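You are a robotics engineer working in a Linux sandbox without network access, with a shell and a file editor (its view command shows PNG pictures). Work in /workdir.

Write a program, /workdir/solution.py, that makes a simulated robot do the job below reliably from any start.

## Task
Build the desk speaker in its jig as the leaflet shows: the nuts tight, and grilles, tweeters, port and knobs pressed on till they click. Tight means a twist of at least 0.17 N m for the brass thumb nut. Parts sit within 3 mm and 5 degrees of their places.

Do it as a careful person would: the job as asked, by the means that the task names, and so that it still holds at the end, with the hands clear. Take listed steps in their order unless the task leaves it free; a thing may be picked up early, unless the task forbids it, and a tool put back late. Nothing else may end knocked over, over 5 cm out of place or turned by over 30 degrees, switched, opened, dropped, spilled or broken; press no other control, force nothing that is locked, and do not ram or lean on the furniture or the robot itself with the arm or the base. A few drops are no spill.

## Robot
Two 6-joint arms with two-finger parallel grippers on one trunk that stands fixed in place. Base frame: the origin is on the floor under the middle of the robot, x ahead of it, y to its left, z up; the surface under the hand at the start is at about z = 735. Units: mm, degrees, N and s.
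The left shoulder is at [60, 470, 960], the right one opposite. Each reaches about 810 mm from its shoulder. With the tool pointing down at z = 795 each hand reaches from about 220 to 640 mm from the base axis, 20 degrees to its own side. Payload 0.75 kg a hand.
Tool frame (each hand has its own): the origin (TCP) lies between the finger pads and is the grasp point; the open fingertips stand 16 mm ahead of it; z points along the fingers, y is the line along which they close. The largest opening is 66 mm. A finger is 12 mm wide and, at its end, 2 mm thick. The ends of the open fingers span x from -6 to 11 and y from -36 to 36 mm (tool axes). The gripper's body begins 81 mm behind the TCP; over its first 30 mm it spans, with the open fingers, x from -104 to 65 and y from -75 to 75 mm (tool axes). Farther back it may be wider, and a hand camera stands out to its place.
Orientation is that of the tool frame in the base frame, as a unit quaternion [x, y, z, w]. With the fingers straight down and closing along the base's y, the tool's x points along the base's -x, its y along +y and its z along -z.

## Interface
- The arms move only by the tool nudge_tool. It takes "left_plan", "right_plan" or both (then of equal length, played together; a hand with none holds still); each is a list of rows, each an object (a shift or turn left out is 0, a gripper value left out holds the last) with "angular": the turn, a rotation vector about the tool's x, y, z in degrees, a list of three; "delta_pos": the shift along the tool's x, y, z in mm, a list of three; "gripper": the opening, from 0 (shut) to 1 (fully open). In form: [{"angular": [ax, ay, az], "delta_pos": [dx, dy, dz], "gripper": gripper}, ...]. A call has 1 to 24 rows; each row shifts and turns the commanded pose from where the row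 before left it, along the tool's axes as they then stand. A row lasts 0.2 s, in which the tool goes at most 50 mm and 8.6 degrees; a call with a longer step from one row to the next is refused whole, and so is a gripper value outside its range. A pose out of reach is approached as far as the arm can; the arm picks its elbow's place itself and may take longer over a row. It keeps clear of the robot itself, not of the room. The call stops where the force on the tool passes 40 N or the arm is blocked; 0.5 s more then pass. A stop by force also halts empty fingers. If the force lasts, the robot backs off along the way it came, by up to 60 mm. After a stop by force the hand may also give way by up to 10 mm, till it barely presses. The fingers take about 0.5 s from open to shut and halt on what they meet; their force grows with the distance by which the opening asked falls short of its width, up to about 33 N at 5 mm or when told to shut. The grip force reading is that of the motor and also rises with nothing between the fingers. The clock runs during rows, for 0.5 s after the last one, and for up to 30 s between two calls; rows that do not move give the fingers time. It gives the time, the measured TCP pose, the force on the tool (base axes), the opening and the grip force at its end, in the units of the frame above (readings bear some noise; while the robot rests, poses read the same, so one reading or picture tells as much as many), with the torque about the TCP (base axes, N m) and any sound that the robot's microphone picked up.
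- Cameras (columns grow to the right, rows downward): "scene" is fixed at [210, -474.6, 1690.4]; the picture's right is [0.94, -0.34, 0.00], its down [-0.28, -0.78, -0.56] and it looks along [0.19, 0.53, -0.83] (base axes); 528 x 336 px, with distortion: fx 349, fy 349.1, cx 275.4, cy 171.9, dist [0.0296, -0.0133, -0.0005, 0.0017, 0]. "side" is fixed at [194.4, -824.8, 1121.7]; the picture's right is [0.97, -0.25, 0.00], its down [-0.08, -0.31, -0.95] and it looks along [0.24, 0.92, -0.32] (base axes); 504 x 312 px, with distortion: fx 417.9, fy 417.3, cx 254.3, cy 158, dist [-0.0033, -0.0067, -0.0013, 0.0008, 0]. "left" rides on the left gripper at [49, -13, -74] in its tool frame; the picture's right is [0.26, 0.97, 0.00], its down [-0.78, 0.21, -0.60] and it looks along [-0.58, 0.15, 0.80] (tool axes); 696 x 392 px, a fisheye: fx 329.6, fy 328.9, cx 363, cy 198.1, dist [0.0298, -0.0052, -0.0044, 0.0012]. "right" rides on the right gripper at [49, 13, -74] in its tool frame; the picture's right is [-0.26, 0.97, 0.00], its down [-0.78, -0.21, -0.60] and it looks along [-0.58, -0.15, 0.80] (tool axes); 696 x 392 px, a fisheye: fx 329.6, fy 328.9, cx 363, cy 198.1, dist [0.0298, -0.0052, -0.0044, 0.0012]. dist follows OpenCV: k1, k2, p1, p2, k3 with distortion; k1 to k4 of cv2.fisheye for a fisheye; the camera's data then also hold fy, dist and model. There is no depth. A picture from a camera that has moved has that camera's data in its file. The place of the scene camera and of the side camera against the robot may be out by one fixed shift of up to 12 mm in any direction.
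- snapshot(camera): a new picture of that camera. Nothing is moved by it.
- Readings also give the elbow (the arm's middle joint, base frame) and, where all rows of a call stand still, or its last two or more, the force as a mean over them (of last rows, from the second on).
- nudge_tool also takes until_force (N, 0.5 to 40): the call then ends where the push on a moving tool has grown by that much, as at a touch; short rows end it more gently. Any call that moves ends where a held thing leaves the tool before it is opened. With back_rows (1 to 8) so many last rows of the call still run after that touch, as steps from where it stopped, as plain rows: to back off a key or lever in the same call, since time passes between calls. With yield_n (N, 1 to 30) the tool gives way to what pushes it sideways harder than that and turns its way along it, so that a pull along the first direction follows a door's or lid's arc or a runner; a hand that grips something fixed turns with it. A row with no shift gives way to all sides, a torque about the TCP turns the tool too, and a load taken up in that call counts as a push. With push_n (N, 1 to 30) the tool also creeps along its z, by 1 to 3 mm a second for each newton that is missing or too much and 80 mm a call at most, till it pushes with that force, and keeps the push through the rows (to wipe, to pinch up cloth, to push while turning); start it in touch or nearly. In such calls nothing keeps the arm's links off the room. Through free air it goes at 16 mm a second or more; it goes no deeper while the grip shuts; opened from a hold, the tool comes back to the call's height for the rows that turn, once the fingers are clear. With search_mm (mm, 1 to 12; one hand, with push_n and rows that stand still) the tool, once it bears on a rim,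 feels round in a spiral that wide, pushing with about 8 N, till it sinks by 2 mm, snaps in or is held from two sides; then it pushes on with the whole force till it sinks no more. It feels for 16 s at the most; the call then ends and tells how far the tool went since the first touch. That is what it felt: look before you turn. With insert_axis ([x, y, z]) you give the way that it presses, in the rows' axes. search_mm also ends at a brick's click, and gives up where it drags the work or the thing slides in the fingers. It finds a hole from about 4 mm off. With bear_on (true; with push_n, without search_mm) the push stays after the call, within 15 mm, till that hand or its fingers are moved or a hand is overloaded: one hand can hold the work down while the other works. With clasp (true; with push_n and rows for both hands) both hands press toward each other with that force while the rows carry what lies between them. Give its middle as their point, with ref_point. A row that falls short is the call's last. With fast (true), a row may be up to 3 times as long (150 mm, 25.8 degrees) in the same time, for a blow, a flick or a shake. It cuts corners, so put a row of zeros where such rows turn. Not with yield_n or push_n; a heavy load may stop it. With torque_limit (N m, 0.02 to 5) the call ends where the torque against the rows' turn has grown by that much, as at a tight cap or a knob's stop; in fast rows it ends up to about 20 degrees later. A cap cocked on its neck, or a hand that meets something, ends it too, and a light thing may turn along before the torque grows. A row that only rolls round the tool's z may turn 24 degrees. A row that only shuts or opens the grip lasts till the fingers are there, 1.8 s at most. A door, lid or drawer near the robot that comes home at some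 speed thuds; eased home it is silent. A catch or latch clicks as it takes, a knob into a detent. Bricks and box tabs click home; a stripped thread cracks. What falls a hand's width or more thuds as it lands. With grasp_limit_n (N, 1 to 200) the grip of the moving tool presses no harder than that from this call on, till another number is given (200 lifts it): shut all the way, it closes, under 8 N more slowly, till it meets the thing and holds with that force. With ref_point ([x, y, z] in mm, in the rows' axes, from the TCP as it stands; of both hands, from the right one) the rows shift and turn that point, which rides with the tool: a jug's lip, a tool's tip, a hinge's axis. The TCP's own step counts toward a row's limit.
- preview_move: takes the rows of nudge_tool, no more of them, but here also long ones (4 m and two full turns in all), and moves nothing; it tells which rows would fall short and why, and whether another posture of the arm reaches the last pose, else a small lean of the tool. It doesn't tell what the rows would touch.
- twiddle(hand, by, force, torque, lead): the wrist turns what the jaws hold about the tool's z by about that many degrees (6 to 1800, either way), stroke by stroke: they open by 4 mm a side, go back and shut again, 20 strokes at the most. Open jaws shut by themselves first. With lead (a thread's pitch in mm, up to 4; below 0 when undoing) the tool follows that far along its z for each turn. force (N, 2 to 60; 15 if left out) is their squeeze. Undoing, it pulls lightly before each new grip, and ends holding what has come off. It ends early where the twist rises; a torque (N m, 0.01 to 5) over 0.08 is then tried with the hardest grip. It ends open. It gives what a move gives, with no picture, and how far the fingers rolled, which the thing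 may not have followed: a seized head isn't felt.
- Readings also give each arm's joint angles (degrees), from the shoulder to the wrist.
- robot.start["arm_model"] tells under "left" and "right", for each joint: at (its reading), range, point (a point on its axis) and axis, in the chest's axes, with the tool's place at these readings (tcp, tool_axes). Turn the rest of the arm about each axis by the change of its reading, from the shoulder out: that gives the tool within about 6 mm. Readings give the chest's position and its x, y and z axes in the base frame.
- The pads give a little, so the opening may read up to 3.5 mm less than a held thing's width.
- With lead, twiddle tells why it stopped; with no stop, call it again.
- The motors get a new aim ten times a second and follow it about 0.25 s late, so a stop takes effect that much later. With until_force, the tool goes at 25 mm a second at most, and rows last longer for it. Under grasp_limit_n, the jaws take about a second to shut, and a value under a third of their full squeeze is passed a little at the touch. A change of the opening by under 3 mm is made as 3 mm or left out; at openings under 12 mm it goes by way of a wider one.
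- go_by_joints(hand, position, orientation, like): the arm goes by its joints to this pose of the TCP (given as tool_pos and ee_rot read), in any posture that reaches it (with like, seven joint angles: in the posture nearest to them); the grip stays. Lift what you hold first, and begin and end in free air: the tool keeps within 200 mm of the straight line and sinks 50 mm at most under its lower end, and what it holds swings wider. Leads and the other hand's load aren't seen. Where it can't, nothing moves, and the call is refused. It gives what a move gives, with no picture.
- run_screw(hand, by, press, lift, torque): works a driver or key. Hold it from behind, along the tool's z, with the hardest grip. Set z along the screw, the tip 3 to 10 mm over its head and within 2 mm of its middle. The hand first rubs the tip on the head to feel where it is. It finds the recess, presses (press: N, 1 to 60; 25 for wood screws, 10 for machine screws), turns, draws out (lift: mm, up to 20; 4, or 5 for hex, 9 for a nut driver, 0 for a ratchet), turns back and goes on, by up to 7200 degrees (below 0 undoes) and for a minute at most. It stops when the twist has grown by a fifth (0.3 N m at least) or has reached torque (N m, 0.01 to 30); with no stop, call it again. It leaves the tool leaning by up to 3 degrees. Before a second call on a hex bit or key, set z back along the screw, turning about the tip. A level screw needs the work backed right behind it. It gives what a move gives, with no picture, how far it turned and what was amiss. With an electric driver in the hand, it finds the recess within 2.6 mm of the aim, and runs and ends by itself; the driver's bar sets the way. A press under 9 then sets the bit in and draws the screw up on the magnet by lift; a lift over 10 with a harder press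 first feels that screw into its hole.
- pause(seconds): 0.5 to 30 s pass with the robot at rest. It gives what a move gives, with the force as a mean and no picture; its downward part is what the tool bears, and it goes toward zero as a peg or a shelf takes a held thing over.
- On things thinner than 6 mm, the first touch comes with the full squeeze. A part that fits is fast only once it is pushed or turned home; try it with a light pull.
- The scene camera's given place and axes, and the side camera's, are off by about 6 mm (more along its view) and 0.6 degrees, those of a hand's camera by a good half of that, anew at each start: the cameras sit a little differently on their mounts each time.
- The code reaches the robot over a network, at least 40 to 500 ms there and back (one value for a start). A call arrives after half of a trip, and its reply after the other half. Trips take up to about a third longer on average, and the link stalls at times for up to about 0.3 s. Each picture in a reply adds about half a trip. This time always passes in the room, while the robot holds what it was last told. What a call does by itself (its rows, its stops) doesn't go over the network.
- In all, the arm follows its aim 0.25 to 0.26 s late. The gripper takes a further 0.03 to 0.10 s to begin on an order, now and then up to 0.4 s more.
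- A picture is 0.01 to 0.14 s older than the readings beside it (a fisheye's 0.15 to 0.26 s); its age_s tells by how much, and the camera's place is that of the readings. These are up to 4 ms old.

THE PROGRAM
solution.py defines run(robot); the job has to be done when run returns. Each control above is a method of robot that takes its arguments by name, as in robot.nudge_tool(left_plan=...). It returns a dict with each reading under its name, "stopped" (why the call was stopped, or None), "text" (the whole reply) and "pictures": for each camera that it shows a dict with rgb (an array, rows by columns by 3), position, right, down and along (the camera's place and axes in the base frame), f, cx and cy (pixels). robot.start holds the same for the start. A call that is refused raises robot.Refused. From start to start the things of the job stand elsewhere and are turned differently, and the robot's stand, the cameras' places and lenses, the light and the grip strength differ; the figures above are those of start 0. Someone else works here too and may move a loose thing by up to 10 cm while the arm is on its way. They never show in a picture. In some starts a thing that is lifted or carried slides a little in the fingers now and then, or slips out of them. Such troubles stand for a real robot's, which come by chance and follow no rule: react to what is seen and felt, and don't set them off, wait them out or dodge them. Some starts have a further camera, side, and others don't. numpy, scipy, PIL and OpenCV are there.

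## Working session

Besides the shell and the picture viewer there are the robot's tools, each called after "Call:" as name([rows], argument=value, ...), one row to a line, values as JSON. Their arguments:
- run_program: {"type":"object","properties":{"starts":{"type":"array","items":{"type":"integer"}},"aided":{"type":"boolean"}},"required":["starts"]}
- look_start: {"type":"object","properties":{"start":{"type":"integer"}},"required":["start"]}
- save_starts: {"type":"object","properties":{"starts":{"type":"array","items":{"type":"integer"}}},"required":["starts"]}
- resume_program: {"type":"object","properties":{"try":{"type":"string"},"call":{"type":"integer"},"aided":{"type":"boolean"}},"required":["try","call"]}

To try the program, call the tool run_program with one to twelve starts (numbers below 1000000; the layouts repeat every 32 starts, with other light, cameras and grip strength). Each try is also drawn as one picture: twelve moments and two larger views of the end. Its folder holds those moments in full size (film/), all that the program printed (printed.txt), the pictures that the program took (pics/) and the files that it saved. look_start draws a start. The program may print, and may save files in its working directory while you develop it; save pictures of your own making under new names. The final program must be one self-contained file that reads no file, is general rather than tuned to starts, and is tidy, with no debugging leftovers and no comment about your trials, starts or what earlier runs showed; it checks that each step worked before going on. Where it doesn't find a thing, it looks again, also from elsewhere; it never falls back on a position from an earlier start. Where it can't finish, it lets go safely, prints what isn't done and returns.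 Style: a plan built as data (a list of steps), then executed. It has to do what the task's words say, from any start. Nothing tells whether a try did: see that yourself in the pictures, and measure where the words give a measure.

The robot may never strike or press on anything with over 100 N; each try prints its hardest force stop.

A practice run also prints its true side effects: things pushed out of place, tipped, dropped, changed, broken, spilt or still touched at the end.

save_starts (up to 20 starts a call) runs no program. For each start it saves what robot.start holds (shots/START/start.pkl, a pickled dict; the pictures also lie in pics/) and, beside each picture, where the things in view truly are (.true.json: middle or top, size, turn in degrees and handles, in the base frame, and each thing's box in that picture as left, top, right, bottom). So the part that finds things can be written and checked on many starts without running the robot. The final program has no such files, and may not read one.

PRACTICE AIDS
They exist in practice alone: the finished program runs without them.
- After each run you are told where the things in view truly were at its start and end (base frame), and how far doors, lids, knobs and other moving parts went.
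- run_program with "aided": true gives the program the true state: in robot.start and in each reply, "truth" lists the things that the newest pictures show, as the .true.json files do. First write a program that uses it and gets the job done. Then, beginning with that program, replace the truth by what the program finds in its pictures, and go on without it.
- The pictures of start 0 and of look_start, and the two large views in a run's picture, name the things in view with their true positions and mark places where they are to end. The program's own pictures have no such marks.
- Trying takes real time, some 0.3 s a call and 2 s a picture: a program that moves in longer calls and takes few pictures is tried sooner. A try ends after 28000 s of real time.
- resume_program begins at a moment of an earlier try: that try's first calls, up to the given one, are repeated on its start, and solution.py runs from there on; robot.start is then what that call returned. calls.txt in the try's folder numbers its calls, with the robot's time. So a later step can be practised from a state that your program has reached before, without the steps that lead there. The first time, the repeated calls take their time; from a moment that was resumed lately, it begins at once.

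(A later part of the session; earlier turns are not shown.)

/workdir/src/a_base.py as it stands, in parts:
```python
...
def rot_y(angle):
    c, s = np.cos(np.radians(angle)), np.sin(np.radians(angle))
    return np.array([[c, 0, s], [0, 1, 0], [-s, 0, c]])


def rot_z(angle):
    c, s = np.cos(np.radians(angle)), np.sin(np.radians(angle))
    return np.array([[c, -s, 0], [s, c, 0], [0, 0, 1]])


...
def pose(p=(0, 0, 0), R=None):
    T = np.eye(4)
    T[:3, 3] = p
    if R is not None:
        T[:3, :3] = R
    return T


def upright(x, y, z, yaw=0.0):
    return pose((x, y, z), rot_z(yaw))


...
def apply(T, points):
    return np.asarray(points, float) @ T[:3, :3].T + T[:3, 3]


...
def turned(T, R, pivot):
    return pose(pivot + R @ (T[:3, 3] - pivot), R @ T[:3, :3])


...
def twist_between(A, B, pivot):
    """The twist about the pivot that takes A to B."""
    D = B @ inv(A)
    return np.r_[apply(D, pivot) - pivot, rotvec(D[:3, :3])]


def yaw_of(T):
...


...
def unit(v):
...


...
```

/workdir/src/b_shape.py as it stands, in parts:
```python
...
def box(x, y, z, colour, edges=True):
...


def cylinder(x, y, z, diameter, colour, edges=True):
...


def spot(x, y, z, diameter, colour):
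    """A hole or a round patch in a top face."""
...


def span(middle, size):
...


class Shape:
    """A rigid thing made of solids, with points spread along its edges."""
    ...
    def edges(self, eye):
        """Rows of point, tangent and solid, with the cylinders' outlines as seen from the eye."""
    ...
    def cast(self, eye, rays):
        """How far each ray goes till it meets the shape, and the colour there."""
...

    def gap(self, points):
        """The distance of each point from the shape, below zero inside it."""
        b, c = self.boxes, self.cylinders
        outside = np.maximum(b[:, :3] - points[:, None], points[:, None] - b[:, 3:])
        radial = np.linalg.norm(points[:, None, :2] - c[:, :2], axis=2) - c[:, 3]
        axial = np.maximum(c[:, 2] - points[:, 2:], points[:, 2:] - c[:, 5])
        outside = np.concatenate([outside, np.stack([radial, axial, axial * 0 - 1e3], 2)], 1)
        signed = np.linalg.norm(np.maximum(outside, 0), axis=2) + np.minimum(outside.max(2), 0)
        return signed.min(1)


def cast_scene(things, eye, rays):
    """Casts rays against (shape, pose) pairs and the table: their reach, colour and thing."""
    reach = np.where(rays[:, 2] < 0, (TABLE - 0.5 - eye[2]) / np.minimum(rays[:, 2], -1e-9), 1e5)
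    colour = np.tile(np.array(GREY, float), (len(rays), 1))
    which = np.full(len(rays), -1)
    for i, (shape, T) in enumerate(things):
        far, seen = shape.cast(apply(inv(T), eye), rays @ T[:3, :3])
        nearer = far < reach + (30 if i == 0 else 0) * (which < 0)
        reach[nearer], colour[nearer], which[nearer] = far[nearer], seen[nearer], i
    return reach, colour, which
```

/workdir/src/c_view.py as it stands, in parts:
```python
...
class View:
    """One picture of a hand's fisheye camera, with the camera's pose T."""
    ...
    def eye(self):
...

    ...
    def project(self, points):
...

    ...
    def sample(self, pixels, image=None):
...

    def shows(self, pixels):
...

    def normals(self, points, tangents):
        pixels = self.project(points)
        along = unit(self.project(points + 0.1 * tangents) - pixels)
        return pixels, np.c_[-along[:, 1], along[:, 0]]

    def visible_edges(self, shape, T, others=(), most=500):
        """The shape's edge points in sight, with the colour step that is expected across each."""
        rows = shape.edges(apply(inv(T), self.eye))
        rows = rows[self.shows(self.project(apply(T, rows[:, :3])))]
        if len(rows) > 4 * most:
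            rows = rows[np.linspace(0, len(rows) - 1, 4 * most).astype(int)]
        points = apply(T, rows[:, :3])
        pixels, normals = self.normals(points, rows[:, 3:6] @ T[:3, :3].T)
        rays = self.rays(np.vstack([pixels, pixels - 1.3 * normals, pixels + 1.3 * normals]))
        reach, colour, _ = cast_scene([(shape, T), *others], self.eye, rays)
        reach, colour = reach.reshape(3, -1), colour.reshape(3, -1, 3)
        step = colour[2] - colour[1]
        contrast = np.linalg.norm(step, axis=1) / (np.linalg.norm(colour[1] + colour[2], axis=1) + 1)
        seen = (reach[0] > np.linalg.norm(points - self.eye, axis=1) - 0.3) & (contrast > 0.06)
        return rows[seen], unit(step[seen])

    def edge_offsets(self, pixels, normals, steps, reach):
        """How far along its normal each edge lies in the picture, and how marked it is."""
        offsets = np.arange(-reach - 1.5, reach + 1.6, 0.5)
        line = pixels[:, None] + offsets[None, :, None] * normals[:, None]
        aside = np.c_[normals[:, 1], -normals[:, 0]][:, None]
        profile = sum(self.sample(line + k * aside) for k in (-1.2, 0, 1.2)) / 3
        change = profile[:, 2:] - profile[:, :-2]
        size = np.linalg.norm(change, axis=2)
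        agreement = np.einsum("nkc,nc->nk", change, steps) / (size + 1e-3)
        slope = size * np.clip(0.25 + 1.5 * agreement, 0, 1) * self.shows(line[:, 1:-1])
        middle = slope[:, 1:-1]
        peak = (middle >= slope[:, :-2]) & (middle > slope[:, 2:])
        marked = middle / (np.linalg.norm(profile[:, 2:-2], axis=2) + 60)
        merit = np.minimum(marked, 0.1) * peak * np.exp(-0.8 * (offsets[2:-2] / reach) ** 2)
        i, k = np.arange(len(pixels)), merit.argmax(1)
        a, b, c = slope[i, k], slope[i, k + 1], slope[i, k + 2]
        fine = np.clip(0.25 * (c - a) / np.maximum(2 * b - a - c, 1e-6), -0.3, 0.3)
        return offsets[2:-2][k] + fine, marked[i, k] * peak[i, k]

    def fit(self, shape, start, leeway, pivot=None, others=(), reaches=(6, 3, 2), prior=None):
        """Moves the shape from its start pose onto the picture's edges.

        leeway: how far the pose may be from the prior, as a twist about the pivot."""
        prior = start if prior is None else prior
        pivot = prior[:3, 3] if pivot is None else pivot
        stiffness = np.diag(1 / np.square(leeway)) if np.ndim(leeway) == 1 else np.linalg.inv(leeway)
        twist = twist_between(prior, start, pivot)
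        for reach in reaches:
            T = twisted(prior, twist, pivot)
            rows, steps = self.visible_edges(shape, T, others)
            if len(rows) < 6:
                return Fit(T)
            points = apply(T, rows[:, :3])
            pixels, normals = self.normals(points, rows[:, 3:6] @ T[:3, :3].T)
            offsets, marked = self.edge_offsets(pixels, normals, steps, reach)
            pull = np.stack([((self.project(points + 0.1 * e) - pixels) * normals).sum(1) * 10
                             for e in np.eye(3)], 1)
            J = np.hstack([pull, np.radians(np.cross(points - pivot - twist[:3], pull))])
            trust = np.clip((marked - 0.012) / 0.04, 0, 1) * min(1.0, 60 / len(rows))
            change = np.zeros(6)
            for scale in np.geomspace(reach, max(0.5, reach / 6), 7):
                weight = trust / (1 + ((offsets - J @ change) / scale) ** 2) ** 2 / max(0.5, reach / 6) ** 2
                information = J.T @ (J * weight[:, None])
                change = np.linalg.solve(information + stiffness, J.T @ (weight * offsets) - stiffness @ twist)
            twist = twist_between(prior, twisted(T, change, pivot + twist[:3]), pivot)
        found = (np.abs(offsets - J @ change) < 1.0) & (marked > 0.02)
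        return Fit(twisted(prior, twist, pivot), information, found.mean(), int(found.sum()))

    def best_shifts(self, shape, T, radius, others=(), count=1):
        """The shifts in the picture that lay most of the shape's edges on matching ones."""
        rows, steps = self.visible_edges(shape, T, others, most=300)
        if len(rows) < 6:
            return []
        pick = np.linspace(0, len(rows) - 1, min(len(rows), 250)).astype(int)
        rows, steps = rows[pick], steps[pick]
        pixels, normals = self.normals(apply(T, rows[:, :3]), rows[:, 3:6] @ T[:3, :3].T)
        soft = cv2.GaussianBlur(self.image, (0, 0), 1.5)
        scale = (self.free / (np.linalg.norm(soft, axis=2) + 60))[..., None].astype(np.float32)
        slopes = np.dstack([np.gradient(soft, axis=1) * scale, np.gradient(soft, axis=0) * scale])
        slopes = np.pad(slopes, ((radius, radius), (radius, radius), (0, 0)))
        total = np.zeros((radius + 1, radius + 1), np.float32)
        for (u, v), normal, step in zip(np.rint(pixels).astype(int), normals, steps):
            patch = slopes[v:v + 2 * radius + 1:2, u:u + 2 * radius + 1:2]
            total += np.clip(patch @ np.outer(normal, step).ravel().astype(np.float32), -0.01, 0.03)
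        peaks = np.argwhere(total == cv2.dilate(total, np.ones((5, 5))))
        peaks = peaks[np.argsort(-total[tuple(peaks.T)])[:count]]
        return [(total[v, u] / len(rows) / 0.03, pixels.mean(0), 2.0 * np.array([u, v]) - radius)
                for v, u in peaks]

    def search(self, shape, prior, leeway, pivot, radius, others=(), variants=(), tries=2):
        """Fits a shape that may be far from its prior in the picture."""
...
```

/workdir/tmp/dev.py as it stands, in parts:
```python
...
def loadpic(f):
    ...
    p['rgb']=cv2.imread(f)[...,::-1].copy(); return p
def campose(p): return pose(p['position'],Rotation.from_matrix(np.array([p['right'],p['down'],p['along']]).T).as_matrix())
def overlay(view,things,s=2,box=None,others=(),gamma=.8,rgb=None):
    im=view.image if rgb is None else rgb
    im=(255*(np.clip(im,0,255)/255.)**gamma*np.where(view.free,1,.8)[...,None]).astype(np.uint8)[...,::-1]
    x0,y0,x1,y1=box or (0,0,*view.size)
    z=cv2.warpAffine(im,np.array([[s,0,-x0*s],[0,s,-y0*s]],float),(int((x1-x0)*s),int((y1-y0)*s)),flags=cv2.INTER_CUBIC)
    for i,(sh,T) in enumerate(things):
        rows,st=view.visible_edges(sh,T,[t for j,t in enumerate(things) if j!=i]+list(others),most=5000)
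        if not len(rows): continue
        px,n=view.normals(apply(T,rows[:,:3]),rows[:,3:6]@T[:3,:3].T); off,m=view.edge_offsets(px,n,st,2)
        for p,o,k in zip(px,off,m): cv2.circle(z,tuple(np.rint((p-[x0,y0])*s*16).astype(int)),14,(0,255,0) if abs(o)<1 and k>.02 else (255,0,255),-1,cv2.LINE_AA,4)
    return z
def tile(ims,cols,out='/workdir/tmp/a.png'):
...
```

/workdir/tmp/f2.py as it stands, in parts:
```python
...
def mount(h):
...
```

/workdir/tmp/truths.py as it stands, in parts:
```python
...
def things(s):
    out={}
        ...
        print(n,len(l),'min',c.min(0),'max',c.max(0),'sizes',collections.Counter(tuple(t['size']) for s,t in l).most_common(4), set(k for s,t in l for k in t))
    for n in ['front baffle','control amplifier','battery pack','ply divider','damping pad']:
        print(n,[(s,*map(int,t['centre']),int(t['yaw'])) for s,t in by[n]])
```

View /workdir/tmp/a.png

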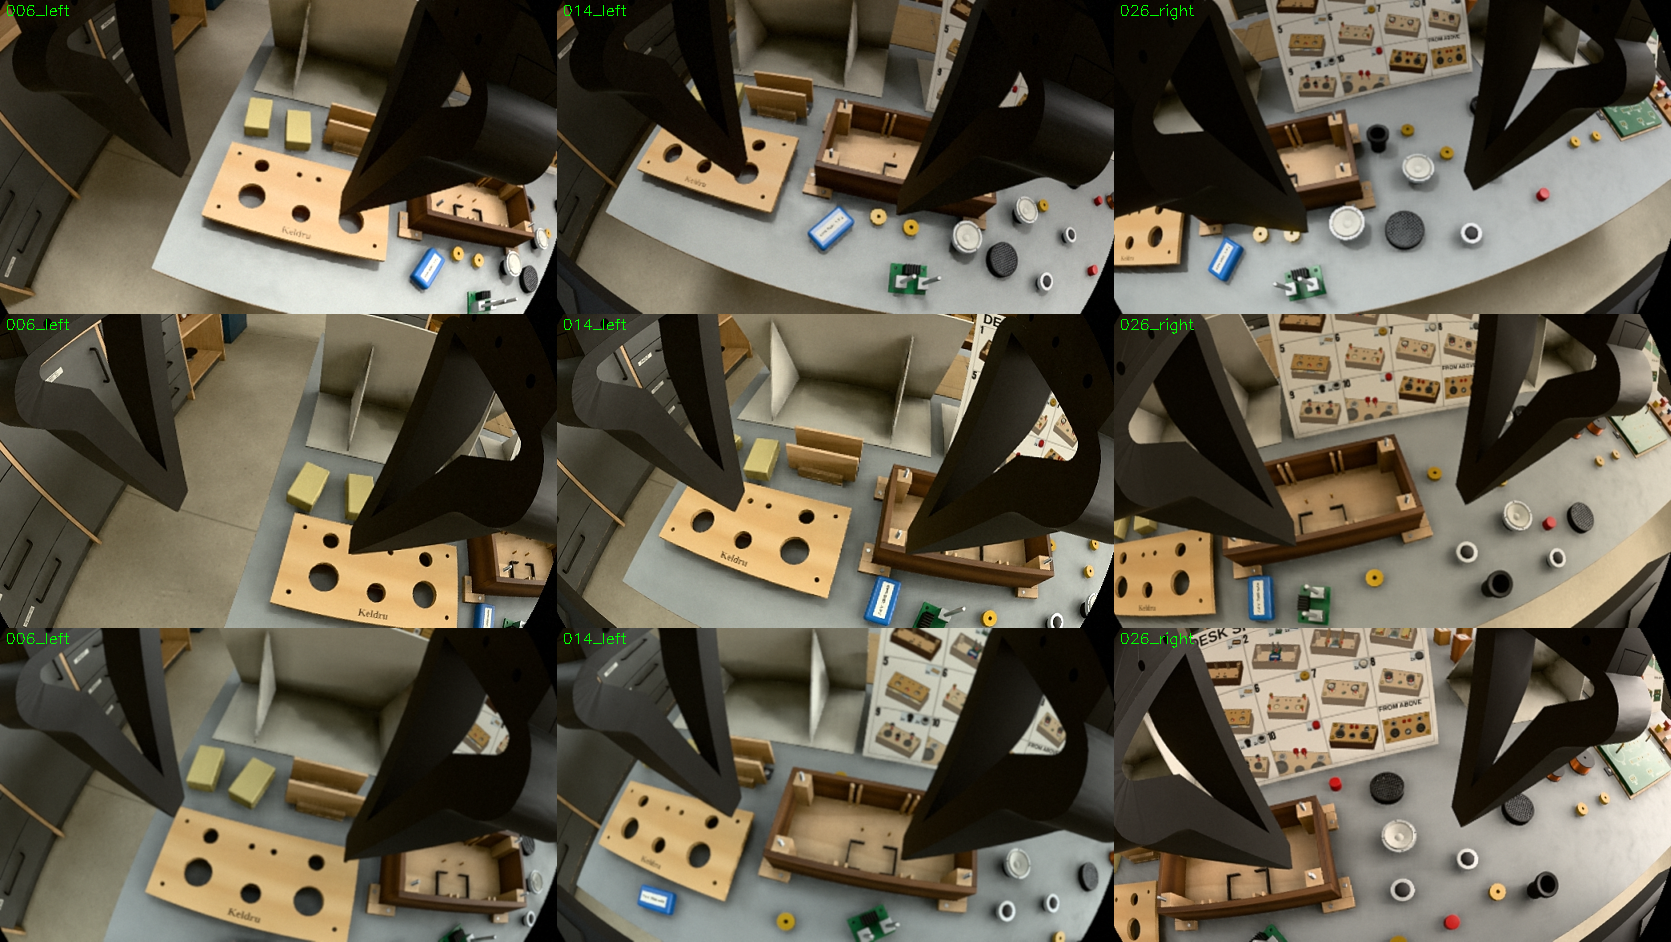

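View /workdir/tmp/b.png

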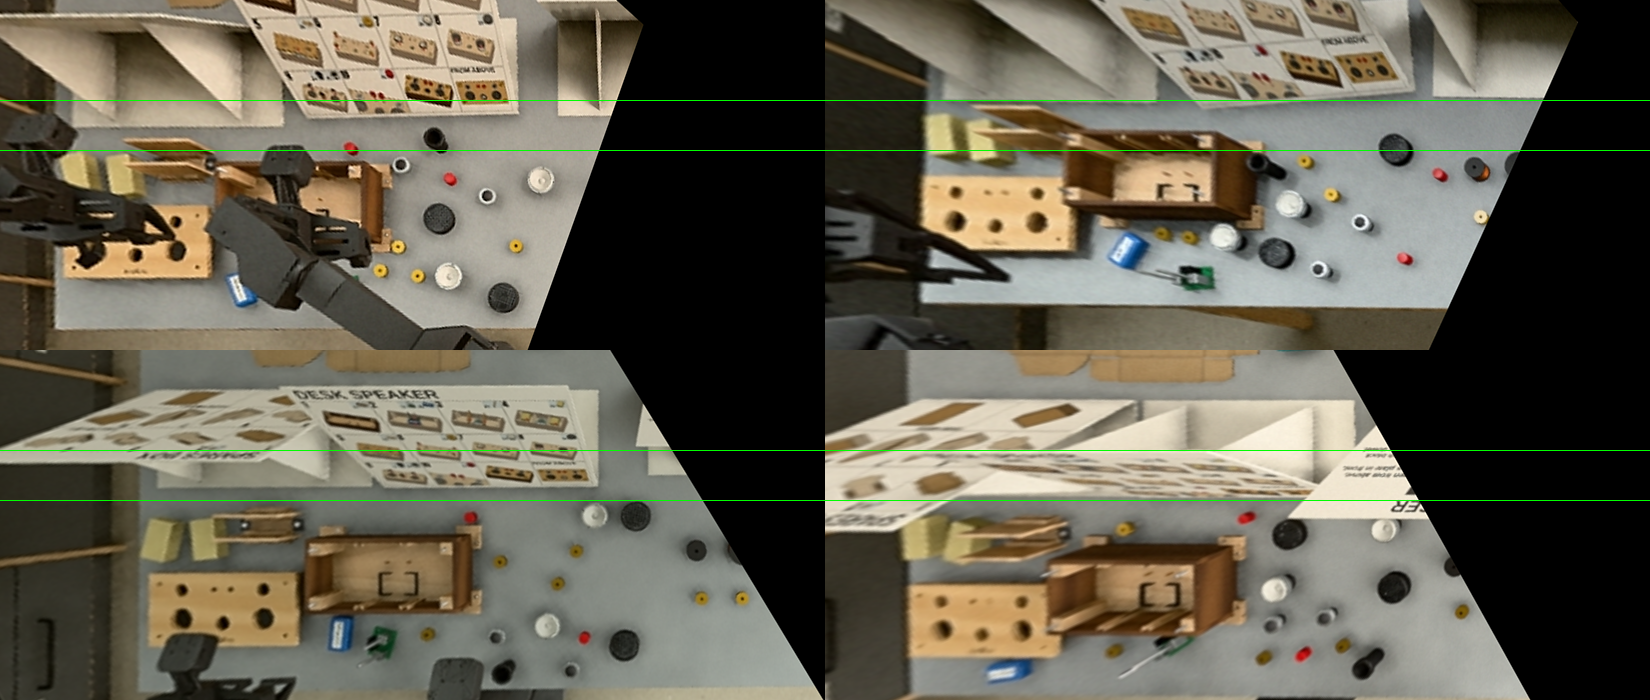

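```bash
cd /workdir/src; cat > d_models.py <<'E'

# ---------------------------------------------------------------------------------------------
# The kit. Each part's origin is the middle of its underside, its axes are the cabinet's when fitted
# ---------------------------------------------------------------------------------------------

GREY, PLY, WALNUT, SHADOW = (165, 165, 162), (235, 190, 130), (125, 85, 55), (45, 35, 25)
BLACK, BRASS, SILVER, WHITE = (35, 33, 32), (215, 165, 45), (215, 215, 215), (235, 232, 222)
RED, GREEN, BLUE, FOAM = (200, 25, 28), (20, 125, 55), (15, 100, 200), (215, 200, 105)

CABINET_FOOT = TABLE - 0.7
FLOOR, RIM, FACE, STUD_TOP, SHAFT_TOP = 8.8, 69.7, 78.7, 87.0, 89.8
SIGNS = (1, -1)
STUDS = [(-50, 120), (50, 120), (-50, -120), (50, -120)]


def cabinet_solids():
    solids = [box((-61, 61), (-131, 131), (0, FLOOR), (200, 160, 110), False)]
    solids += [cylinder(x, y, (RIM, STUD_TOP), 5, SILVER) for x, y in STUDS]
    for s in SIGNS:
        solids += [box((s * 61, s * 70), (-140, 140), (0, RIM), WALNUT),
                   box((-61, 61), (s * 131, s * 140), (0, RIM), WALNUT),
                   box((s * 60.99, s * 61), (-131, 131), (FLOOR, FLOOR + 0.01), WALNUT),
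                   box((-61, 61), (s * 130.99, s * 131), (FLOOR, FLOOR + 0.01), WALNUT),
                   cylinder(16, s * 21, (FLOOR, 17.7), 4, (170, 115, 20)),
                   box((-48.2, -3.8), (s * 33.9, s * 36.7), (FLOOR, 16.3), BLACK),
                   box((-48.2, -45.4), (s * 14.4, s * 36.7), (FLOOR, 16.3), BLACK),
                   box((-6.6, -3.8), (s * 14.4, s * 36.7), (FLOOR, 16.3), BLACK)]
        for u in SIGNS:
            solids += [box((u * 39.3, u * 61), (s * 109.3, s * 131), (FLOOR, RIM), PLY)]
            solids += [box((u * 55.1, u * 61), (s * 42 + k * 3.4, s * 42 + k * 8.5), (FLOOR, 66.9), PLY)
                       for k in SIGNS]
    return solids


def baffle_solids():
    holes = [(-26, 0, 28)] + [(x, y, 6.3) for x, y in STUDS]
    for s in SIGNS:
        holes += [(-18, s * 78, 42), (38, s * 78, 24), (39, s * 16, 9)]
    return [box((-70, 70), (-140, 140), (0, 9), (245, 195, 125))] + [spot(x, y, 9, d, SHADOW) for x, y, d in holes]


def amplifier_solids():
    solids = [box((-22, 22), (-28, 28), (0, 2), GREEN), box((-20.6, -9.5), (-11, 11), (2, 17), BLACK)]
    for s in SIGNS:
        solids += [box((2, 18), span(s * 16, 16), (2, 20), (200, 205, 205)),
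                   cylinder(10, s * 16, (20, 81), 6, WHITE), spot(-13, s * 21, 2, 4.5, (90, 90, 80))]
    return solids


class Grip:
    """Where the fingertips go on a part, and how they may be turned there."""

    def __init__(self, point, width, yaws=(0,), leans=(0,), pitches=(0, 10, 20, 30, 40, -10, -20, -30)):
        self.point, self.width, self.yaws, self.leans, self.pitches = np.array(point, float), width, yaws, leans, pitches


class Kind:
    """A sort of part. outline: the height and size of its plainest rim; period: its symmetry."""

    def __init__(self, name, solids, outline, colour, period, grips, spacing=2.0):
        self.name, self.shape, self.colour = name, Shape(solids, spacing), np.array(colour, float)
        self.level, self.size, self.period, self.grips = outline[0], outline[1:], period, grips
        self.round = len(self.size) == 1
        self.height = self.shape.high[2]
        self.radius = self.size[0] / 2 if self.round else float(np.hypot(*self.shape.high[:2]))


def round_kind(name, solids, level, diameter, colour, grip_height):
    return Kind(name, solids, (level, diameter), colour, 15, [Grip((0, 0, grip_height), diameter)], 1.5)


CABINET = Kind("cabinet", cabinet_solids(), (RIM, 140, 280), (150, 110, 70), 180, [], 3.0)
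BAFFLE = Kind("baffle", baffle_solids(), (9, 140, 280), PLY, 360, [
    Grip((-54.5, 0, -1), 30.5, (90, -90), pitches=(0, 10, 20))], 3.0)
AMPLIFIER = Kind("amplifier", amplifier_solids(), (2, 44, 56), (70, 125, 85), 360, [
    Grip((10, s * 16, 66), 6, range(0, 360, 30)) for s in SIGNS])
BATTERY = Kind("battery", [box(span(0, 37), span(0, 66), (0, 19), BLUE),
                           box(span(0, 16), span(0, 48), (19, 19.02), WHITE)],
               (17, 37, 66), (100, 150, 210), 180, [Grip((0, 0, 11), 37, (90,), (-6, 6))])
DIVIDER = Kind("divider", [box(span(0, 120.8), span(0, 6), (0, 60), PLY)], (60, 120.8, 6), PLY, 180, [
    Grip((x, 0, 47), 6) for x in (0, 15, -15, 30, -30)])
PAD = Kind("pad", [box(span(0, 78), span(0, 46), (0, 28), FOAM)], (28, 78, 46), FOAM, 180, [
    Grip((x, 0, 18), 46, leans=(-6, 6)) for x in (0, 14, -14)], 3.0)
NUT = round_kind("nut", [cylinder(0, 0, (0, 3.4), 12, BRASS, False), cylinder(0, 0, (3.4, 12.5), 24.6, BRASS),
                         spot(0, 0, 12.5, 5.4, SHADOW)], 12.5, 24.6, BRASS, 3.0)
DRIVER = round_kind("driver", [cylinder(0, 0, (0, 11), 31, BLACK), cylinder(0, 0, (11, 16), 33, BLACK, False),
                               cylinder(0, 0, (16, 21), 38, BLACK, False), cylinder(0, 0, (21, 29), 51, SILVER)],
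                    29, 51, SILVER, 21.5)
GRILLE = round_kind("grille", [cylinder(0, 0, (0, 15), 58.5, (45, 45, 45))], 15, 58.5, (60, 60, 60), 4.0)
TWEETER = round_kind("tweeter", [cylinder(0, 0, (0, 11), 22.5, BLACK), cylinder(0, 0, (11, 19.5), 32.5, SILVER),
                                 spot(0, 0, 19.5, 21, (70, 68, 68))], 19.5, 32.5, (130, 130, 130), 11.5)
PORT = round_kind("port", [cylinder(0, 0, (0, 35), 26.5, BLACK), cylinder(0, 0, (35, 42), 36, (50, 48, 46)),
                           spot(0, 0, 42, 27, (12, 12, 12))], 42, 36, BLACK, 35.0)
KNOB = round_kind("knob", [cylinder(0, 0, (0, 15.7), 20, RED)], 15.7, 20, RED, 5.0)

JIG = Shape([box((u * 45, u * 95), (s * 115, s * 165), (0, 20), PLY) for u in SIGNS for s in SIGNS])

# ---------------------------------------------------------------------------------------------
# The hand, in tool axes
# ---------------------------------------------------------------------------------------------

FULL_OPENING = 66.0
TIP = np.array([4.5, 0.0, 14.5])
TIP_HALF_WIDTH = 5.0
# Sections through a finger: z, its two ends along x, and its two faces outward of the opening.
FINGER = [(14.3, (-0.5, 9.5), (0.0, 1.8)), (-38.0, (-19.0, 20.1), (4.8, 22.9)),
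          (-50.0, (-23.5, 28.0), (5.0, 36.0)), (-81.0, (-34.0, 30.0), (6.0, 38.0))]
HAND_BOXES = [((-104, 65), (-75, 75), (-140, -81)), ((33, 68), (-35, 35), (-90, -66))]


def finger_pieces(width):
    """The corners of the convex pieces of both fingers."""
    return [np.array([(x, s * (width / 2 + y), z) for z, xs, ys in pair for x in xs for y in ys])
            for s in SIGNS for pair in zip(FINGER, FINGER[1:])]


class FingerOutline:
    """The dark outline of the open fingers, as a hand's own camera sees it."""

    def __init__(self, width):
        (z0, x0, y0), (z1, x1, y1) = FINGER[:2]
        lines = [((x1[0], y1[0], z1), (x0[0], y0[0], z0), 18), ((x0[0], y0[0], z0), (x0[1], y0[0], z0), 4),
                 ((x0[1], y0[1] * 0.7, z0), (x1[1], y1[1], z1), 22)]
        rows = []
        for s in SIGNS:
            for start, end, count in lines:
                start, end = ((np.add(p, (0, width / 2, 0))) * (1, s, 1) for p in (start, end))
                along = np.linspace(0, 1, count + 2)[1:-1, None]
                rows.append(np.c_[start + along * (end - start), np.tile(-s * unit(end - start), (count, 1))])
        self.rows = np.vstack(rows)

    def seen(self, view, T, others=(), most=None):
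        return self.rows, unit(np.ones((len(self.rows), 3)))
E
python - <<'E'
import re
b=open('b_shape.py').read(); c=open('c_view.py').read()
i=c.index('    def visible_edges'); j=c.index('    def edge_offsets')
c=c[:i]+c[j:]
c=c.replace('self.visible_edges(shape, T, others, most=300)','shape.seen(self, T, others, most=300)').replace('self.visible_edges(shape, T, others)','shape.seen(self, T, others)')
c=c.replace('''    def normals(self''','''    def hide(self, corners, margin=7):
        """Takes a convex piece of the hand out of what the picture is said to show."""
        along = np.linspace(0, 1, 6)[:, None, None, None]
        pixels = self.project((corners[:, None] * along + corners[None] * (1 - along)).reshape(-1, 3))
        hull = cv2.convexHull(np.rint(pixels).astype(np.int32))
        cv2.fillConvexPoly(self.free, hull, 0)
        cv2.polylines(self.free, [hull], True, 0, margin)

    def normals(self''')
k=b.index('    def gap(self')
l=b.index('\n\ndef cast_scene')
b=b[:k]+'''    def seen(self, view, T, others=(), most=500):
        """The edge points in sight, with the colour step that is expected across each."""
        rows = self.edges(apply(inv(T), view.eye))
        rows = rows[view.shows(view.project(apply(T, rows[:, :3])))]
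        if len(rows) > 4 * most:
            rows = rows[np.linspace(0, len(rows) - 1, 4 * most).astype(int)]
        points = apply(T, rows[:, :3])
        pixels, normals = view.normals(points, rows[:, 3:6] @ T[:3, :3].T)
        rays = view.rays(np.vstack([pixels, pixels - 1.3 * normals, pixels + 1.3 * normals]))
        reach, colour, _ = cast_scene([(self, T), *others], view.eye, rays)
        reach, colour = reach.reshape(3, -1), colour.reshape(3, -1, 3)
        step = colour[2] - colour[1]
        contrast = np.linalg.norm(step, axis=1) / (np.linalg.norm(colour[1] + colour[2], axis=1) + 1)
        seen = (reach[0] > np.linalg.norm(points - view.eye, axis=1) - 0.3) & (contrast > 0.06)
        return rows[seen], unit(step[seen])
'''+b[l:]
open('b_shape.py','w').write(b); open('c_view.py','w').write(c)
d=open('../tmp/dev.py').read().replace('view.visible_edges(sh,T,','sh.seen(view,T,'); open('../tmp/dev.py','w').write(d)
E
cat > e_kin.py <<'E'

# ---------------------------------------------------------------------------------------------
# The arms' geometry, and what the cameras teach about where the hands truly are
# ---------------------------------------------------------------------------------------------

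SIDES = ("left", "right")
SHOULDER = {"left": np.array([60.0, 470.0, 960.0]), "right": np.array([60.0, -470.0, 960.0])}
UPPER_ARM, FOREARM, HAND = np.array([59.55, 0.0, 300.0]), 300.0, 199.7
LONGEST_STRETCH = 603.0
FINGERS_DOWN = np.diag([-1.0, 1.0, -1.0])


def pointing(yaw=0.0, pitch=0.0, lean=0.0):
    """Fingers down, pitched away from the camera's side, leaning along the closing line."""
    return rot_z(yaw) @ rot((lean, 0, 0)) @ rot_y(-pitch) @ FINGERS_DOWN


def chain(side, q):
    """A point on each joint's axis, the axes, and the tool's pose."""
    waist = rot_z(q[0])
    upper = waist @ rot_y(q[1])
    fore = upper @ rot_y(q[2])
    rolled = fore @ rot_z(q[3])
    bent = rolled @ rot_y(q[4])
    elbow = SHOULDER[side] + upper @ UPPER_ARM
    wrist = elbow + FOREARM * fore[:, 2]
    points = np.array([SHOULDER[side], SHOULDER[side], elbow, wrist, wrist, wrist])
    axes = np.array([UP, waist[:, 1], waist[:, 1], fore[:, 2], rolled[:, 1], bent[:, 2]])
    return points, axes, pose(wrist + HAND * bent[:, 2], bent @ rot_z(q[5]))


def wrist_of(T):
    return T[:3, 3] - HAND * T[:3, 2]


def stretch(side, T):
    return float(np.linalg.norm(wrist_of(T) - SHOULDER[side]))


def joints_of(side, T, longest=605.7):
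    """The six joint angles that give the pose, or come nearest to it."""
    w = wrist_of(T) - SHOULDER[side]
    upper, crook = np.linalg.norm(UPPER_ARM), np.arctan2(UPPER_ARM[0], UPPER_ARM[2])
    cosine = (min(w @ w, longest ** 2) - upper ** 2 - FOREARM ** 2) / (2 * upper * FOREARM)
    bend = np.arccos(np.clip(cosine, -1, 1))
    lift = np.arctan2(np.hypot(w[0], w[1]), w[2]) - np.arctan2(FOREARM * np.sin(bend), upper + FOREARM * cosine)
    arm = np.degrees([np.arctan2(w[1], w[0]), lift - crook, bend + crook])
    M = (rot_z(arm[0]) @ rot_y(arm[1] + arm[2])).T @ T[:3, :3]
    hand = np.arctan2(M[1, 2], M[0, 2]), np.arccos(np.clip(M[2, 2], -1, 1)), np.arctan2(M[2, 1], -M[2, 0])
    return np.r_[arm, np.degrees(hand)]


def jacobian(side, q, point):
    """How a point of the hand shifts (mm) and turns (degrees) for a degree of each joint."""
    points, axes, _ = chain(side, q)
    return np.vstack([np.radians(np.cross(axes, point - points)).T, axes.T])


def weight_torques(side, q):
    """The torque (N m) of the arm's own weight about each joint."""
    points, axes, tool = chain(side, q)
    centres = np.array([(points[1] + 2 * points[2]) / 3, (points[2] + points[3]) / 2, apply(tool, (-15, 0, -115))])
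    masses = np.array([0.8, 0.75, 0.9]) * (np.array([1, 2, 5]) >= np.arange(6)[:, None])
    arms = masses @ centres - masses.sum(1)[:, None] * points
    return 0.00981 * (arms[:, 0] * axes[:, 1] - arms[:, 1] * axes[:, 0])


def picture_pose(picture):
    axes = np.array([picture["right"], picture["down"], picture["along"]], float).T
    return pose(picture["position"], Rotation.from_matrix(axes).as_matrix())


class Calibration:
    """A Kalman filter over each arm's joint offsets, its sag, its camera's turn, and the cabinet's place."""

    ARM_DOUBT = [2.0, 1.5, 2.0, 2.0, 2.0, 2.0, 0.12, 0.2, 1.0, 0.3, 0.3, 0.3]
    MISFIT = np.diag(np.square([0.7, 0.7, 0.7, 0.15, 0.15, 0.15]))
    USUAL_TORQUES = np.array([7.5, 3.5, 0.15])

    def __init__(self):
        self.x = np.zeros(27)
        self.P = np.diag(np.square(self.ARM_DOUBT * 2 + [30.0, 30.0, 5.0]))
        self.mount = {}

    def _own(self, side, x=None):
        return (self.x if x is None else x)[12 * SIDES.index(side):][:12]

    def _errors(self, side, q, x=None):
        own = self._own(side, x)
        errors = own[:6].copy()
        errors[[1, 2, 4]] += own[6:9] * (weight_torques(side, q)[[1, 2, 4]] - self.USUAL_TORQUES)
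        return errors

    def tool(self, side, q, x=None):
        """The true pose of the tool when the joints read q."""
        return chain(side, q + self._errors(side, q, x))[2]

    def camera(self, side, q, x=None):
        return self.tool(side, q, x) @ turned(self.mount[side], rot(self._own(side, x)[9:]), TIP)

    def joints(self, side, T):
        """What the joints read when the tool is truly at T."""
        true = joints_of(side, T, LONGEST_STRETCH)
        return true - self._errors(side, true - self._errors(side, true))

    def cabinet(self, x=None):
        x = self.x if x is None else x
        return upright(x[24], x[25], CABINET_FOOT, x[26])

    def _sighting(self, side, q, x, seen):
        camera = self.camera(side, q, x)
        return twist_between(self.cabinet(x), camera @ seen, camera[:3, 3])

    def _slopes(self, side, q, x, seen):
        now = self._sighting(side, q, x, seen)
        H = np.zeros((6, 27))
        for i in [*range(12 * SIDES.index(side), 12 * SIDES.index(side) + 12), 24, 25, 26]:
            H[:, i] = (self._sighting(side, q, x + 0.01 * np.eye(27)[i], seen) - now) * 100
        return now, H

    def doubt(self, side, q):
        """The covariance of where the cabinet shows, as a twist about the camera."""
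        H = self._slopes(side, q, self.x, inv(self.camera(side, q)) @ self.cabinet())[1]
        return H @ self.P @ H.T + self.MISFIT

    def learn(self, side, q, seen, information):
        """Takes in a sighting: the cabinet's pose in the camera's axes."""
        noise = np.linalg.inv(information + 1e-3 * np.eye(6)) + self.MISFIT
        x = self.x
        for _ in range(3):
            miss, H = self._slopes(side, q, x, seen)
            gain = self.P @ H.T @ np.linalg.inv(H @ self.P @ H.T + noise)
            x = self.x + gain @ (H @ (x - self.x) - miss)
        self.x, self.P = x, self.P - gain @ H @ self.P


def find_mount(picture, given):
    """The camera's true pose in tool axes, from where the open fingers show in its picture."""
    view, fingers = View(picture, given), FingerOutline(FULL_OPENING)
    starts = [pose((x, y, z)) for x in (0, -4, 4) for y in (0, -3, 3) for z in (-2, 2)]
    fits = [view.fit(fingers, start, [2.5, 2.5, 2.5, 0.25, 0.25, 0.25], view.eye, (), (12, 8, 5, 3, 2), pose())
            for start in starts]
    best = max(fits, key=lambda fit: fit.share)
    return inv(best.T) @ given, best.share
E
cat > f_find.py <<'E'

# ---------------------------------------------------------------------------------------------
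# Finding parts in a picture
# ---------------------------------------------------------------------------------------------

class Plan:
    """A picture redrawn from above for one height, with the direction of its edges."""

    def __init__(self, view, z, region, step):
        (x0, x1), (y0, y1) = region
        self.origin, self.step = np.array([x0, y0]), step
        columns, rows = int((x1 - x0) / step / 8) + 1, int((y1 - y0) / step / 8) + 1
        x, y = np.meshgrid(x0 + step * (8 * np.arange(columns) + 3.5), y0 + step * (8 * np.arange(rows) + 3.5))
        pixels = view.project(np.dstack([x, y, z + 0 * x])).astype(np.float32)
        pixels = cv2.resize(pixels, (8 * columns, 8 * rows), interpolation=cv2.INTER_LINEAR)
        self.image = cv2.GaussianBlur(cv2.remap(view.image, pixels, None, cv2.INTER_LINEAR), (0, 0), 0.7)
        self.shown = cv2.erode(cv2.remap(view.free, pixels, None, cv2.INTER_NEAREST), np.ones((3, 3)))
        dx, dy = (cv2.Sobel(self.image, cv2.CV_32F, a, 1 - a) / 8 for a in (1, 0))
        xx, xy, yy = (dx * dx).sum(2), (dx * dy).sum(2), (dy * dy).sum(2)
        faint = np.square(0.018 * (np.linalg.norm(self.image, axis=2) + 60))
        self.field = [part * self.shown / (xx + yy + faint) for part in (xx - yy, 2 * xy)]

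    def outline_scores(self, size, yaw):
        """How well an outline of this size and turn matches the edges about each place."""
        if len(size) == 1:
            normal = np.linspace(0, 2 * np.pi, 90, False)
            points = size[0] / 2 * np.c_[np.cos(normal), np.sin(normal)]
        else:
            a, b = (np.arange(-length / 2 + 1, length / 2, 1.0) for length in size)
            points = np.vstack([np.c_[a, 0 * a + s * size[1] / 2] for s in SIGNS]
                               + [np.c_[0 * b + s * size[0] / 2, b] for s in SIGNS]) @ rot_z(yaw)[:2, :2].T
            normal = np.radians(yaw + np.r_[np.full(2 * len(a), 90), np.zeros(2 * len(b))])
        cells = np.rint(points / self.step).astype(int)
        half = np.abs(cells).max()
        total = 0
        for field, weights in zip(self.field, (np.cos(2 * normal), np.sin(2 * normal))):
            kernel = np.zeros((2 * half + 1, 2 * half + 1), np.float32)
            np.add.at(kernel, (cells[:, 1] + half, cells[:, 0] + half), weights / len(points))
            total = total + cv2.filter2D(field, -1, kernel, borderType=cv2.BORDER_CONSTANT)
        return total


def colour_gap(seen, expected):
    """How unlike two colours are: hue counts for much, brightness for little."""
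    a, b = np.log(seen + 25), np.log(expected + 25)
    light = (a - b).mean(-1)
    hue = np.linalg.norm(a - b - light[..., None], axis=-1)
    vivid = np.linalg.norm(b - b.mean(-1, keepdims=True), axis=-1)
    return np.hypot(hue / (0.22 + 0.55 * vivid), light / 0.9)


def white_balance(view):
    """The gains that make the table look grey."""
    colours = view.image[::4, ::4][view.free[::4, ::4] > 0]
    dull = colours[(np.ptp(colours, axis=1) < 0.16 * colours.max(1)) & (colours.mean(1) > 70)]
    return np.array(GREY) / np.median(dull, 0) if len(dull) > 200 else np.ones(3)


def likeness(view, shape, T, others=()):
    """The share of the shape's pixels in sight that have its colours, and the share in sight."""
    ends = np.array([shape.low, shape.high])
    corners = view.project(apply(T, [(x, y, z) for x in ends[:, 0] for y in ends[:, 1] for z in ends[:, 2]]))
    pixels = np.dstack(np.meshgrid(*np.linspace(corners.min(0), corners.max(0), 28).T)).reshape(-1, 2)
    rays = view.rays(pixels)
    whole = np.isfinite(shape.cast(apply(inv(T), view.eye), rays @ T[:3, :3])[0])
    _, colours, which = cast_scene([(shape, T), *others], view.eye, rays)
    shown = (which == 0) & view.shows(pixels)
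    if shown.sum() < 5:
        return 0.0, 0.0
    gaps = colour_gap(view.sample(pixels[shown])[:, :] * white_balance(view), colours[shown])
    return float(np.mean(1 / (1 + gaps ** 4))), shown.sum() / whole.sum()


def candidates(view, kind, region, foot=TABLE, yaws=None, most=6):
    """Places where the picture shows the outline and the colour of a kind of part."""
    step = 3.0 if kind.radius > 100 else 1.5
    plan = Plan(view, foot + kind.level, region, step)
    inner = max(3, int(0.6 * min(kind.size) / step))
    fitting = colour_gap(cv2.blur(plan.image, (inner, inner)) * white_balance(view), kind.colour) < 1.6
    if not (fitting & (plan.shown > 0)).any():
        return []
    if yaws is None:
        yaws = [0] if kind.round else np.arange(0, 180, max(3, 300 / kind.radius))
    scores = np.array([plan.outline_scores(kind.size, yaw) for yaw in yaws])
    best = scores.max(0) * fitting
    apart = 2 * int(max(8, min(kind.size) / 3) / step) + 1
    peaks = np.argwhere((best == cv2.dilate(best, np.ones((apart, apart)))) & (best > 0.2))
    peaks = peaks[np.argsort(-best[tuple(peaks.T)])[:most]]
    return [(best[v, u], upright(*(plan.origin + step * np.array([u, v])), foot, yaws[scores[:, v, u].argmax()]))
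            for v, u in peaks]
E
cd ../tmp; cat > r1.py <<'E'
from dev import *
from truths import things
def reading(r,h): return pose(r[h+'_tool_pos'],Rotation.from_quat(r[h+'_ee_rot']).as_matrix())
def mk(cal,h,p,q,w=66):
    v=View(p,cal.camera(h,q)); tool=cal.tool(h,q)
    for c in finger_pieces(w): v.hide(apply(tool,c))
    return v
ALL={}
ims=[]
for s in (0,5,16,2,9,23):
    st=pickle.load(open(f'../shots/{s}/start.pkl','rb')); cal=Calibration(); given={}
    fs=[f for f in sorted(glob.glob(f'../runs/007_start{s}/pics/*.png')) if '000_' not in f][:10]
    for h in SIDES:
        given[h]=inv(reading(st,h))@picture_pose(st['pictures'][h]); t=time.time()
        cal.mount[h],sh=find_mount(st['pictures'][h],given[h]); m2,sh2=find_mount(loadpic([f for f in fs if h in f][0]),given[h])
        print(s,h,'%.2f %.2f'%(sh,sh2),twist_between(given[h],cal.mount[h],TIP),twist_between(m2,cal.mount[h],TIP),'%.2f'%(time.time()-t))
    P=[]
    for f in fs:
        h='left' if 'left' in f else 'right'; p=loadpic(f); P.append((h,p,joints_of(h,picture_pose(p)@inv(given[h]))))
    h,p,q=P[4]; v=mk(cal,h,p,q); t=time.time()
    c=candidates(v,CABINET,((250,750),(-300,400)),yaws=np.arange(-21,22,3),most=3); print([(round(float(a),2),T[:2,3],yaw_of(T)) for a,T in c],time.time()-t)
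    cal.x[24:]=*c[0][1][:2,3],yaw_of(c[0][1])
    for k in (4,6,0,2,5,7,9,8,1,3):
        h,p,q=P[k]; v=mk(cal,h,p,q); T=cal.cabinet(); D=cal.doubt(h,q)
        f=v.search(CABINET.shape,T,[12,12,12,4,4,4],v.eye,40)
        ok=f.share>.55 and f.count>80
        if s in(0,23): print('  ',k,h,'%.2f %d'%(f.share,f.count),twist_between(T,f.T,v.eye),np.sqrt(np.diag(D)))
        if ok: cal.learn(h,q,inv(v.T)@f.T,f.information)
        if s==5 and k in(4,7): ims.append(overlay(v,[(CABINET.shape,f.T)],1))
    B=[t for t in things(s) if t['name']=='front baffle'][0]['centre']
    print(cal.x[:12],cal.x[12:24],cal.x[24:]-[B[0]+70,B[1]-328,0],np.sqrt(np.diag(cal.P))[24:],sep='\n')
    ALL[s]=(cal,[(h,{k:v for k,v in p.items()},q) for h,p,q in P])
pickle.dump({s:(c.x,c.P,c.mount,P) for s,(c,P) in ALL.items()},open('sv.pkl','wb'))
for f,w in(('144',40),('149',0)):
    cal,_=ALL[0]; p=loadpic(f'../runs/005_start0/pics/{f}_left.png'); v=mk(cal,'left',p,P[0][2],w); v.image=np.where(v.free[...,None],v.image,v.image*[1,1,1]+[0,0,90]); ims.append(overlay(v,[],1))
tile(ims,2)
E
python r1.py
```

```text
0 left 1.00 0.95 [ 0.82  3.52  1.68  0.03  0.22 -0.3 ] [-0.01  0.03  0.04 -0.02  0.    0.01] 0.21
0 right 0.93 0.98 [ 6.1   1.52 -2.48 -0.15  0.    0.24] [-0.01 -0.03  0.06  0.02  0.01  0.01] 0.20
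[(0.65, array([469., 129.]), np.float64(-3.0000000000000004)), (0.46, array([643.,  96.]), np.float64(0.0)), (0.45, array([334., 141.]), np.float64(-3.0000000000000004))] 0.08667635917663574
   4 left 0.90 725 [11.7  -6.85  0.4   0.46  1.43  1.64] [33.01 35.72 14.69  2.84  2.54  5.75]
   6 left 0.81 706 [-0.    4.65  1.93  0.11 -0.16  0.02] [3.62 3.38 1.4  0.53 0.54 0.28]
   0 left 0.86 514 [-0.81 -3.06 -3.08 -0.32  0.19  0.07] [3.62 1.92 2.6  0.25 0.41 0.21]
   2 left 0.96 27 [-0.98 -2.36  0.29  0.12 -0.01  0.31] [1.41 1.29 1.42 0.28 0.34 0.23]
   5 left 0.89 549 [-0.61 -1.93 -1.31  0.39 -0.06  0.12] [1.08 1.17 1.19 0.32 0.24 0.27]
   7 right 0.87 563 [-2.12 -7.18  3.71 -0.69  2.42 -1.02] [21.09 11.52 14.85  2.84  2.53  3.26]
   9 right 0.84 704 [ 2.69  0.26  0.37 -0.15  0.19 -0.  ] [1.78 2.79 2.5  0.46 0.52 0.27]
   8 right 0.82 70 [-1.35  2.77 -2.89  0.07 -0.16 -0.02] [1.26 1.28 1.49 0.33 0.27 0.33]
   1 right 0.89 409 [ 4.2  -3.16 -1.84  0.61  0.36  0.19] [2.27 1.61 2.82 0.26 0.43 0.21]
   3 right 0.34 26 [ 4.51 -1.26  2.94  6.79  3.78 -6.84] [1.54 1.54 1.49 0.26 0.34 0.23]
[-0.2   0.14 -0.1   1.05 -1.11 -1.76 -0.03 -0.03 -0.21  0.02 -0.15 -0.04]
[ 0.95  0.12  0.08 -1.49 -2.18  0.06  0.02  0.    0.15  0.09 -0.15 -0.  ]
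[3.91 1.45 0.2 ]
[2.13 2.17 0.28]
5 left 0.86 0.94 [ 5.8  -3.72 -2.79 -0.13  0.4   0.08] [-0.06 -0.08  0.17 -0.01 -0.01 -0.11] 0.22
5 right 0.97 0.95 [-2.62  3.25 -1.65 -0.31  0.23  0.14] [ 0.01 -0.02  0.06  0.04  0.01  0.01] 0.21
[(0.48, array([454., 354.]), np.float64(0.0)), (0.44, array([541.,  36.]), np.float64(-3.0000000000000004)), (0.43, array([373.,  60.]), np.float64(0.0))] 0.09425926208496094
[0. 0. 0. 0. 0. 0. 0. 0. 0. 0. 0. 0.]
[0. 0. 0. 0. 0. 0. 0. 0. 0. 0. 0. 0.]
[-76. 324.   0.]
[30. 30.  5.]
16 left 0.91 0.93 [-4.89  0.29 -0.53 -0.08  0.13  0.07] [ 0.02 -0.03  0.09 -0.01  0.06 -0.02] 0.22
16 right 0.97 0.98 [-2.09 -0.34 -0.53 -0.11  0.02  0.  ] [-0.   -0.01 -0.02 -0.02 -0.02 -0.02] 0.21
[(0.62, array([388., 255.]), np.float64(-3.0000000000000004)), (0.61, array([646., 150.]), np.float64(-3.0000000000000004)), (0.6, array([643., 213.]), np.float64(-3.0000000000000004))] 0.09732985496520996
[0. 0. 0. 0. 0. 0. 0. 0. 0. 0. 0. 0.]
[0. 0. 0. 0. 0. 0. 0. 0. 0. 0. 0. 0.]
[-92. 325.  -3.]
[30. 30.  5.]
2 left 0.98 0.97 [ 0.04  2.85 -0.26 -0.05  0.33  0.13] [ 0.02 -0.02 -0.09  0.02 -0.04  0.  ] 0.22
2 right 0.88 0.94 [ 3.27 -1.66 -5.42 -0.07  0.25  0.08] [-0.02  0.01  0.05  0.06 -0.    0.04] 0.20
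[(0.59, array([523.,  84.]), np.float64(3.0000000000000004)), (0.42, array([646., 285.]), np.float64(6.000000000000001)), (0.4, array([514., 180.]), np.float64(6.000000000000001))] 0.08849763870239258
[-0.19  0.34  0.2   1.9   0.1   2.72  0.06 -0.03 -0.14 -0.01 -0.15  0.06]
[ 0.33  1.01 -1.61 -0.08  1.01 -4.56 -0.07 -0.03 -0.22 -0.29 -0.09 -0.1 ]
[1.03 4.52 0.3 ]
[1.75 1.95 0.23]
9 left 0.94 0.93 [ 0.8  -1.38 -0.94  0.12  0.14 -0.31] [-0.01 -0.01  0.03 -0.01 -0.02 -0.01] 0.24
9 right 0.89 1.00 [ 0.26  1.35 -0.95 -0.06 -0.04  0.15] [ 0.02  0.07 -0.04  0.06  0.01  0.08] 0.23
[(0.66, array([469.,  90.]), np.float64(0.0)), (0.46, array([640., 282.]), np.float64(0.0)), (0.4, array([469., 180.]), np.float64(0.0))] 0.08658719062805176
[-0.39  0.62 -0.75  0.65 -1.58  0.15 -0.04 -0.02 -0.37 -0.04 -0.23  0.  ]
[ 0.11  0.35 -0.29 -1.63 -0.5  -2.46 -0.01 -0.03 -0.09 -0.08 -0.18 -0.06]
[ 5.3  -2.71 -0.29]
[2.   2.01 0.24]
23 left 0.93 0.98 [-0.99 -1.52  0.99 -0.03  0.02 -0.13] [ 0.01  0.01  0.07 -0.03  0.04 -0.03] 0.23
23 right 0.94 0.97 [-4.5  -4.64 -2.92  0.08  0.01  0.22] [-0.01 -0.    0.03  0.07  0.01  0.03] 0.23
[(0.7, array([451.,  78.]), np.float64(0.0)), (0.42, array([637., 282.]), np.float64(3.0000000000000004)), (0.41, array([643.,  72.]), np.float64(0.0))] 0.0848388671875
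   4 left 0.83 708 [-26.84  -8.19  -7.38   0.64  -4.33   1.48] [33.15 34.9  14.89  2.83  2.54  5.75]
   6 left 0.85 752 [ 3.51 -1.01  1.49  0.31  0.1  -0.02] [3.68 3.29 1.44 0.52 0.55 0.29]
   0 left 0.82 542 [ 4.66 -2.78 -4.83 -0.21 -0.07  0.1 ] [3.66 1.92 2.69 0.24 0.43 0.2 ]
   2 left 0.00 0 [ 0. -0.  0.  0.  0.  0.] [1.46 1.26 1.5  0.27 0.36 0.22]
   5 left 0.82 126 [ 3.46  3.62  3.42 -0.91  1.07 -0.46] [1.12 1.1  1.15 0.32 0.25 0.26]
   7 right 0.77 515 [ 7.71  0.34 -0.3  -3.45 -1.22 -0.37] [21.16 12.02 14.8   2.83  2.55  3.27]
   9 right 0.81 635 [-2.19  0.32  2.36 -0.61  0.12 -0.09] [2.1  2.4  1.84 0.43 0.54 0.28]
   8 right 0.00 0 [0. 0. 0. 0. 0. 0.] [1.34 1.2  1.33 0.33 0.3  0.31]
   1 right 0.85 539 [-0.1   0.16 -2.27  0.21  0.11  0.14] [2.25 1.61 2.79 0.25 0.45 0.2 ]
   3 right 0.00 0 [-0.  0.  0.  0.  0.  0.] [1.45 1.49 1.61 0.25 0.36 0.22]
[ 2.28  0.42 -0.7  -3.6   2.77  2.59 -0.01 -0.02 -0.44  0.12 -0.29  0.05]
[-0.52  0.05  0.14  3.18 -1.97 -1.44  0.03 -0.01 -0.42 -0.01 -0.18 -0.03]
[-0.15  3.32  0.83]
[2.22 2.04 0.28]
```

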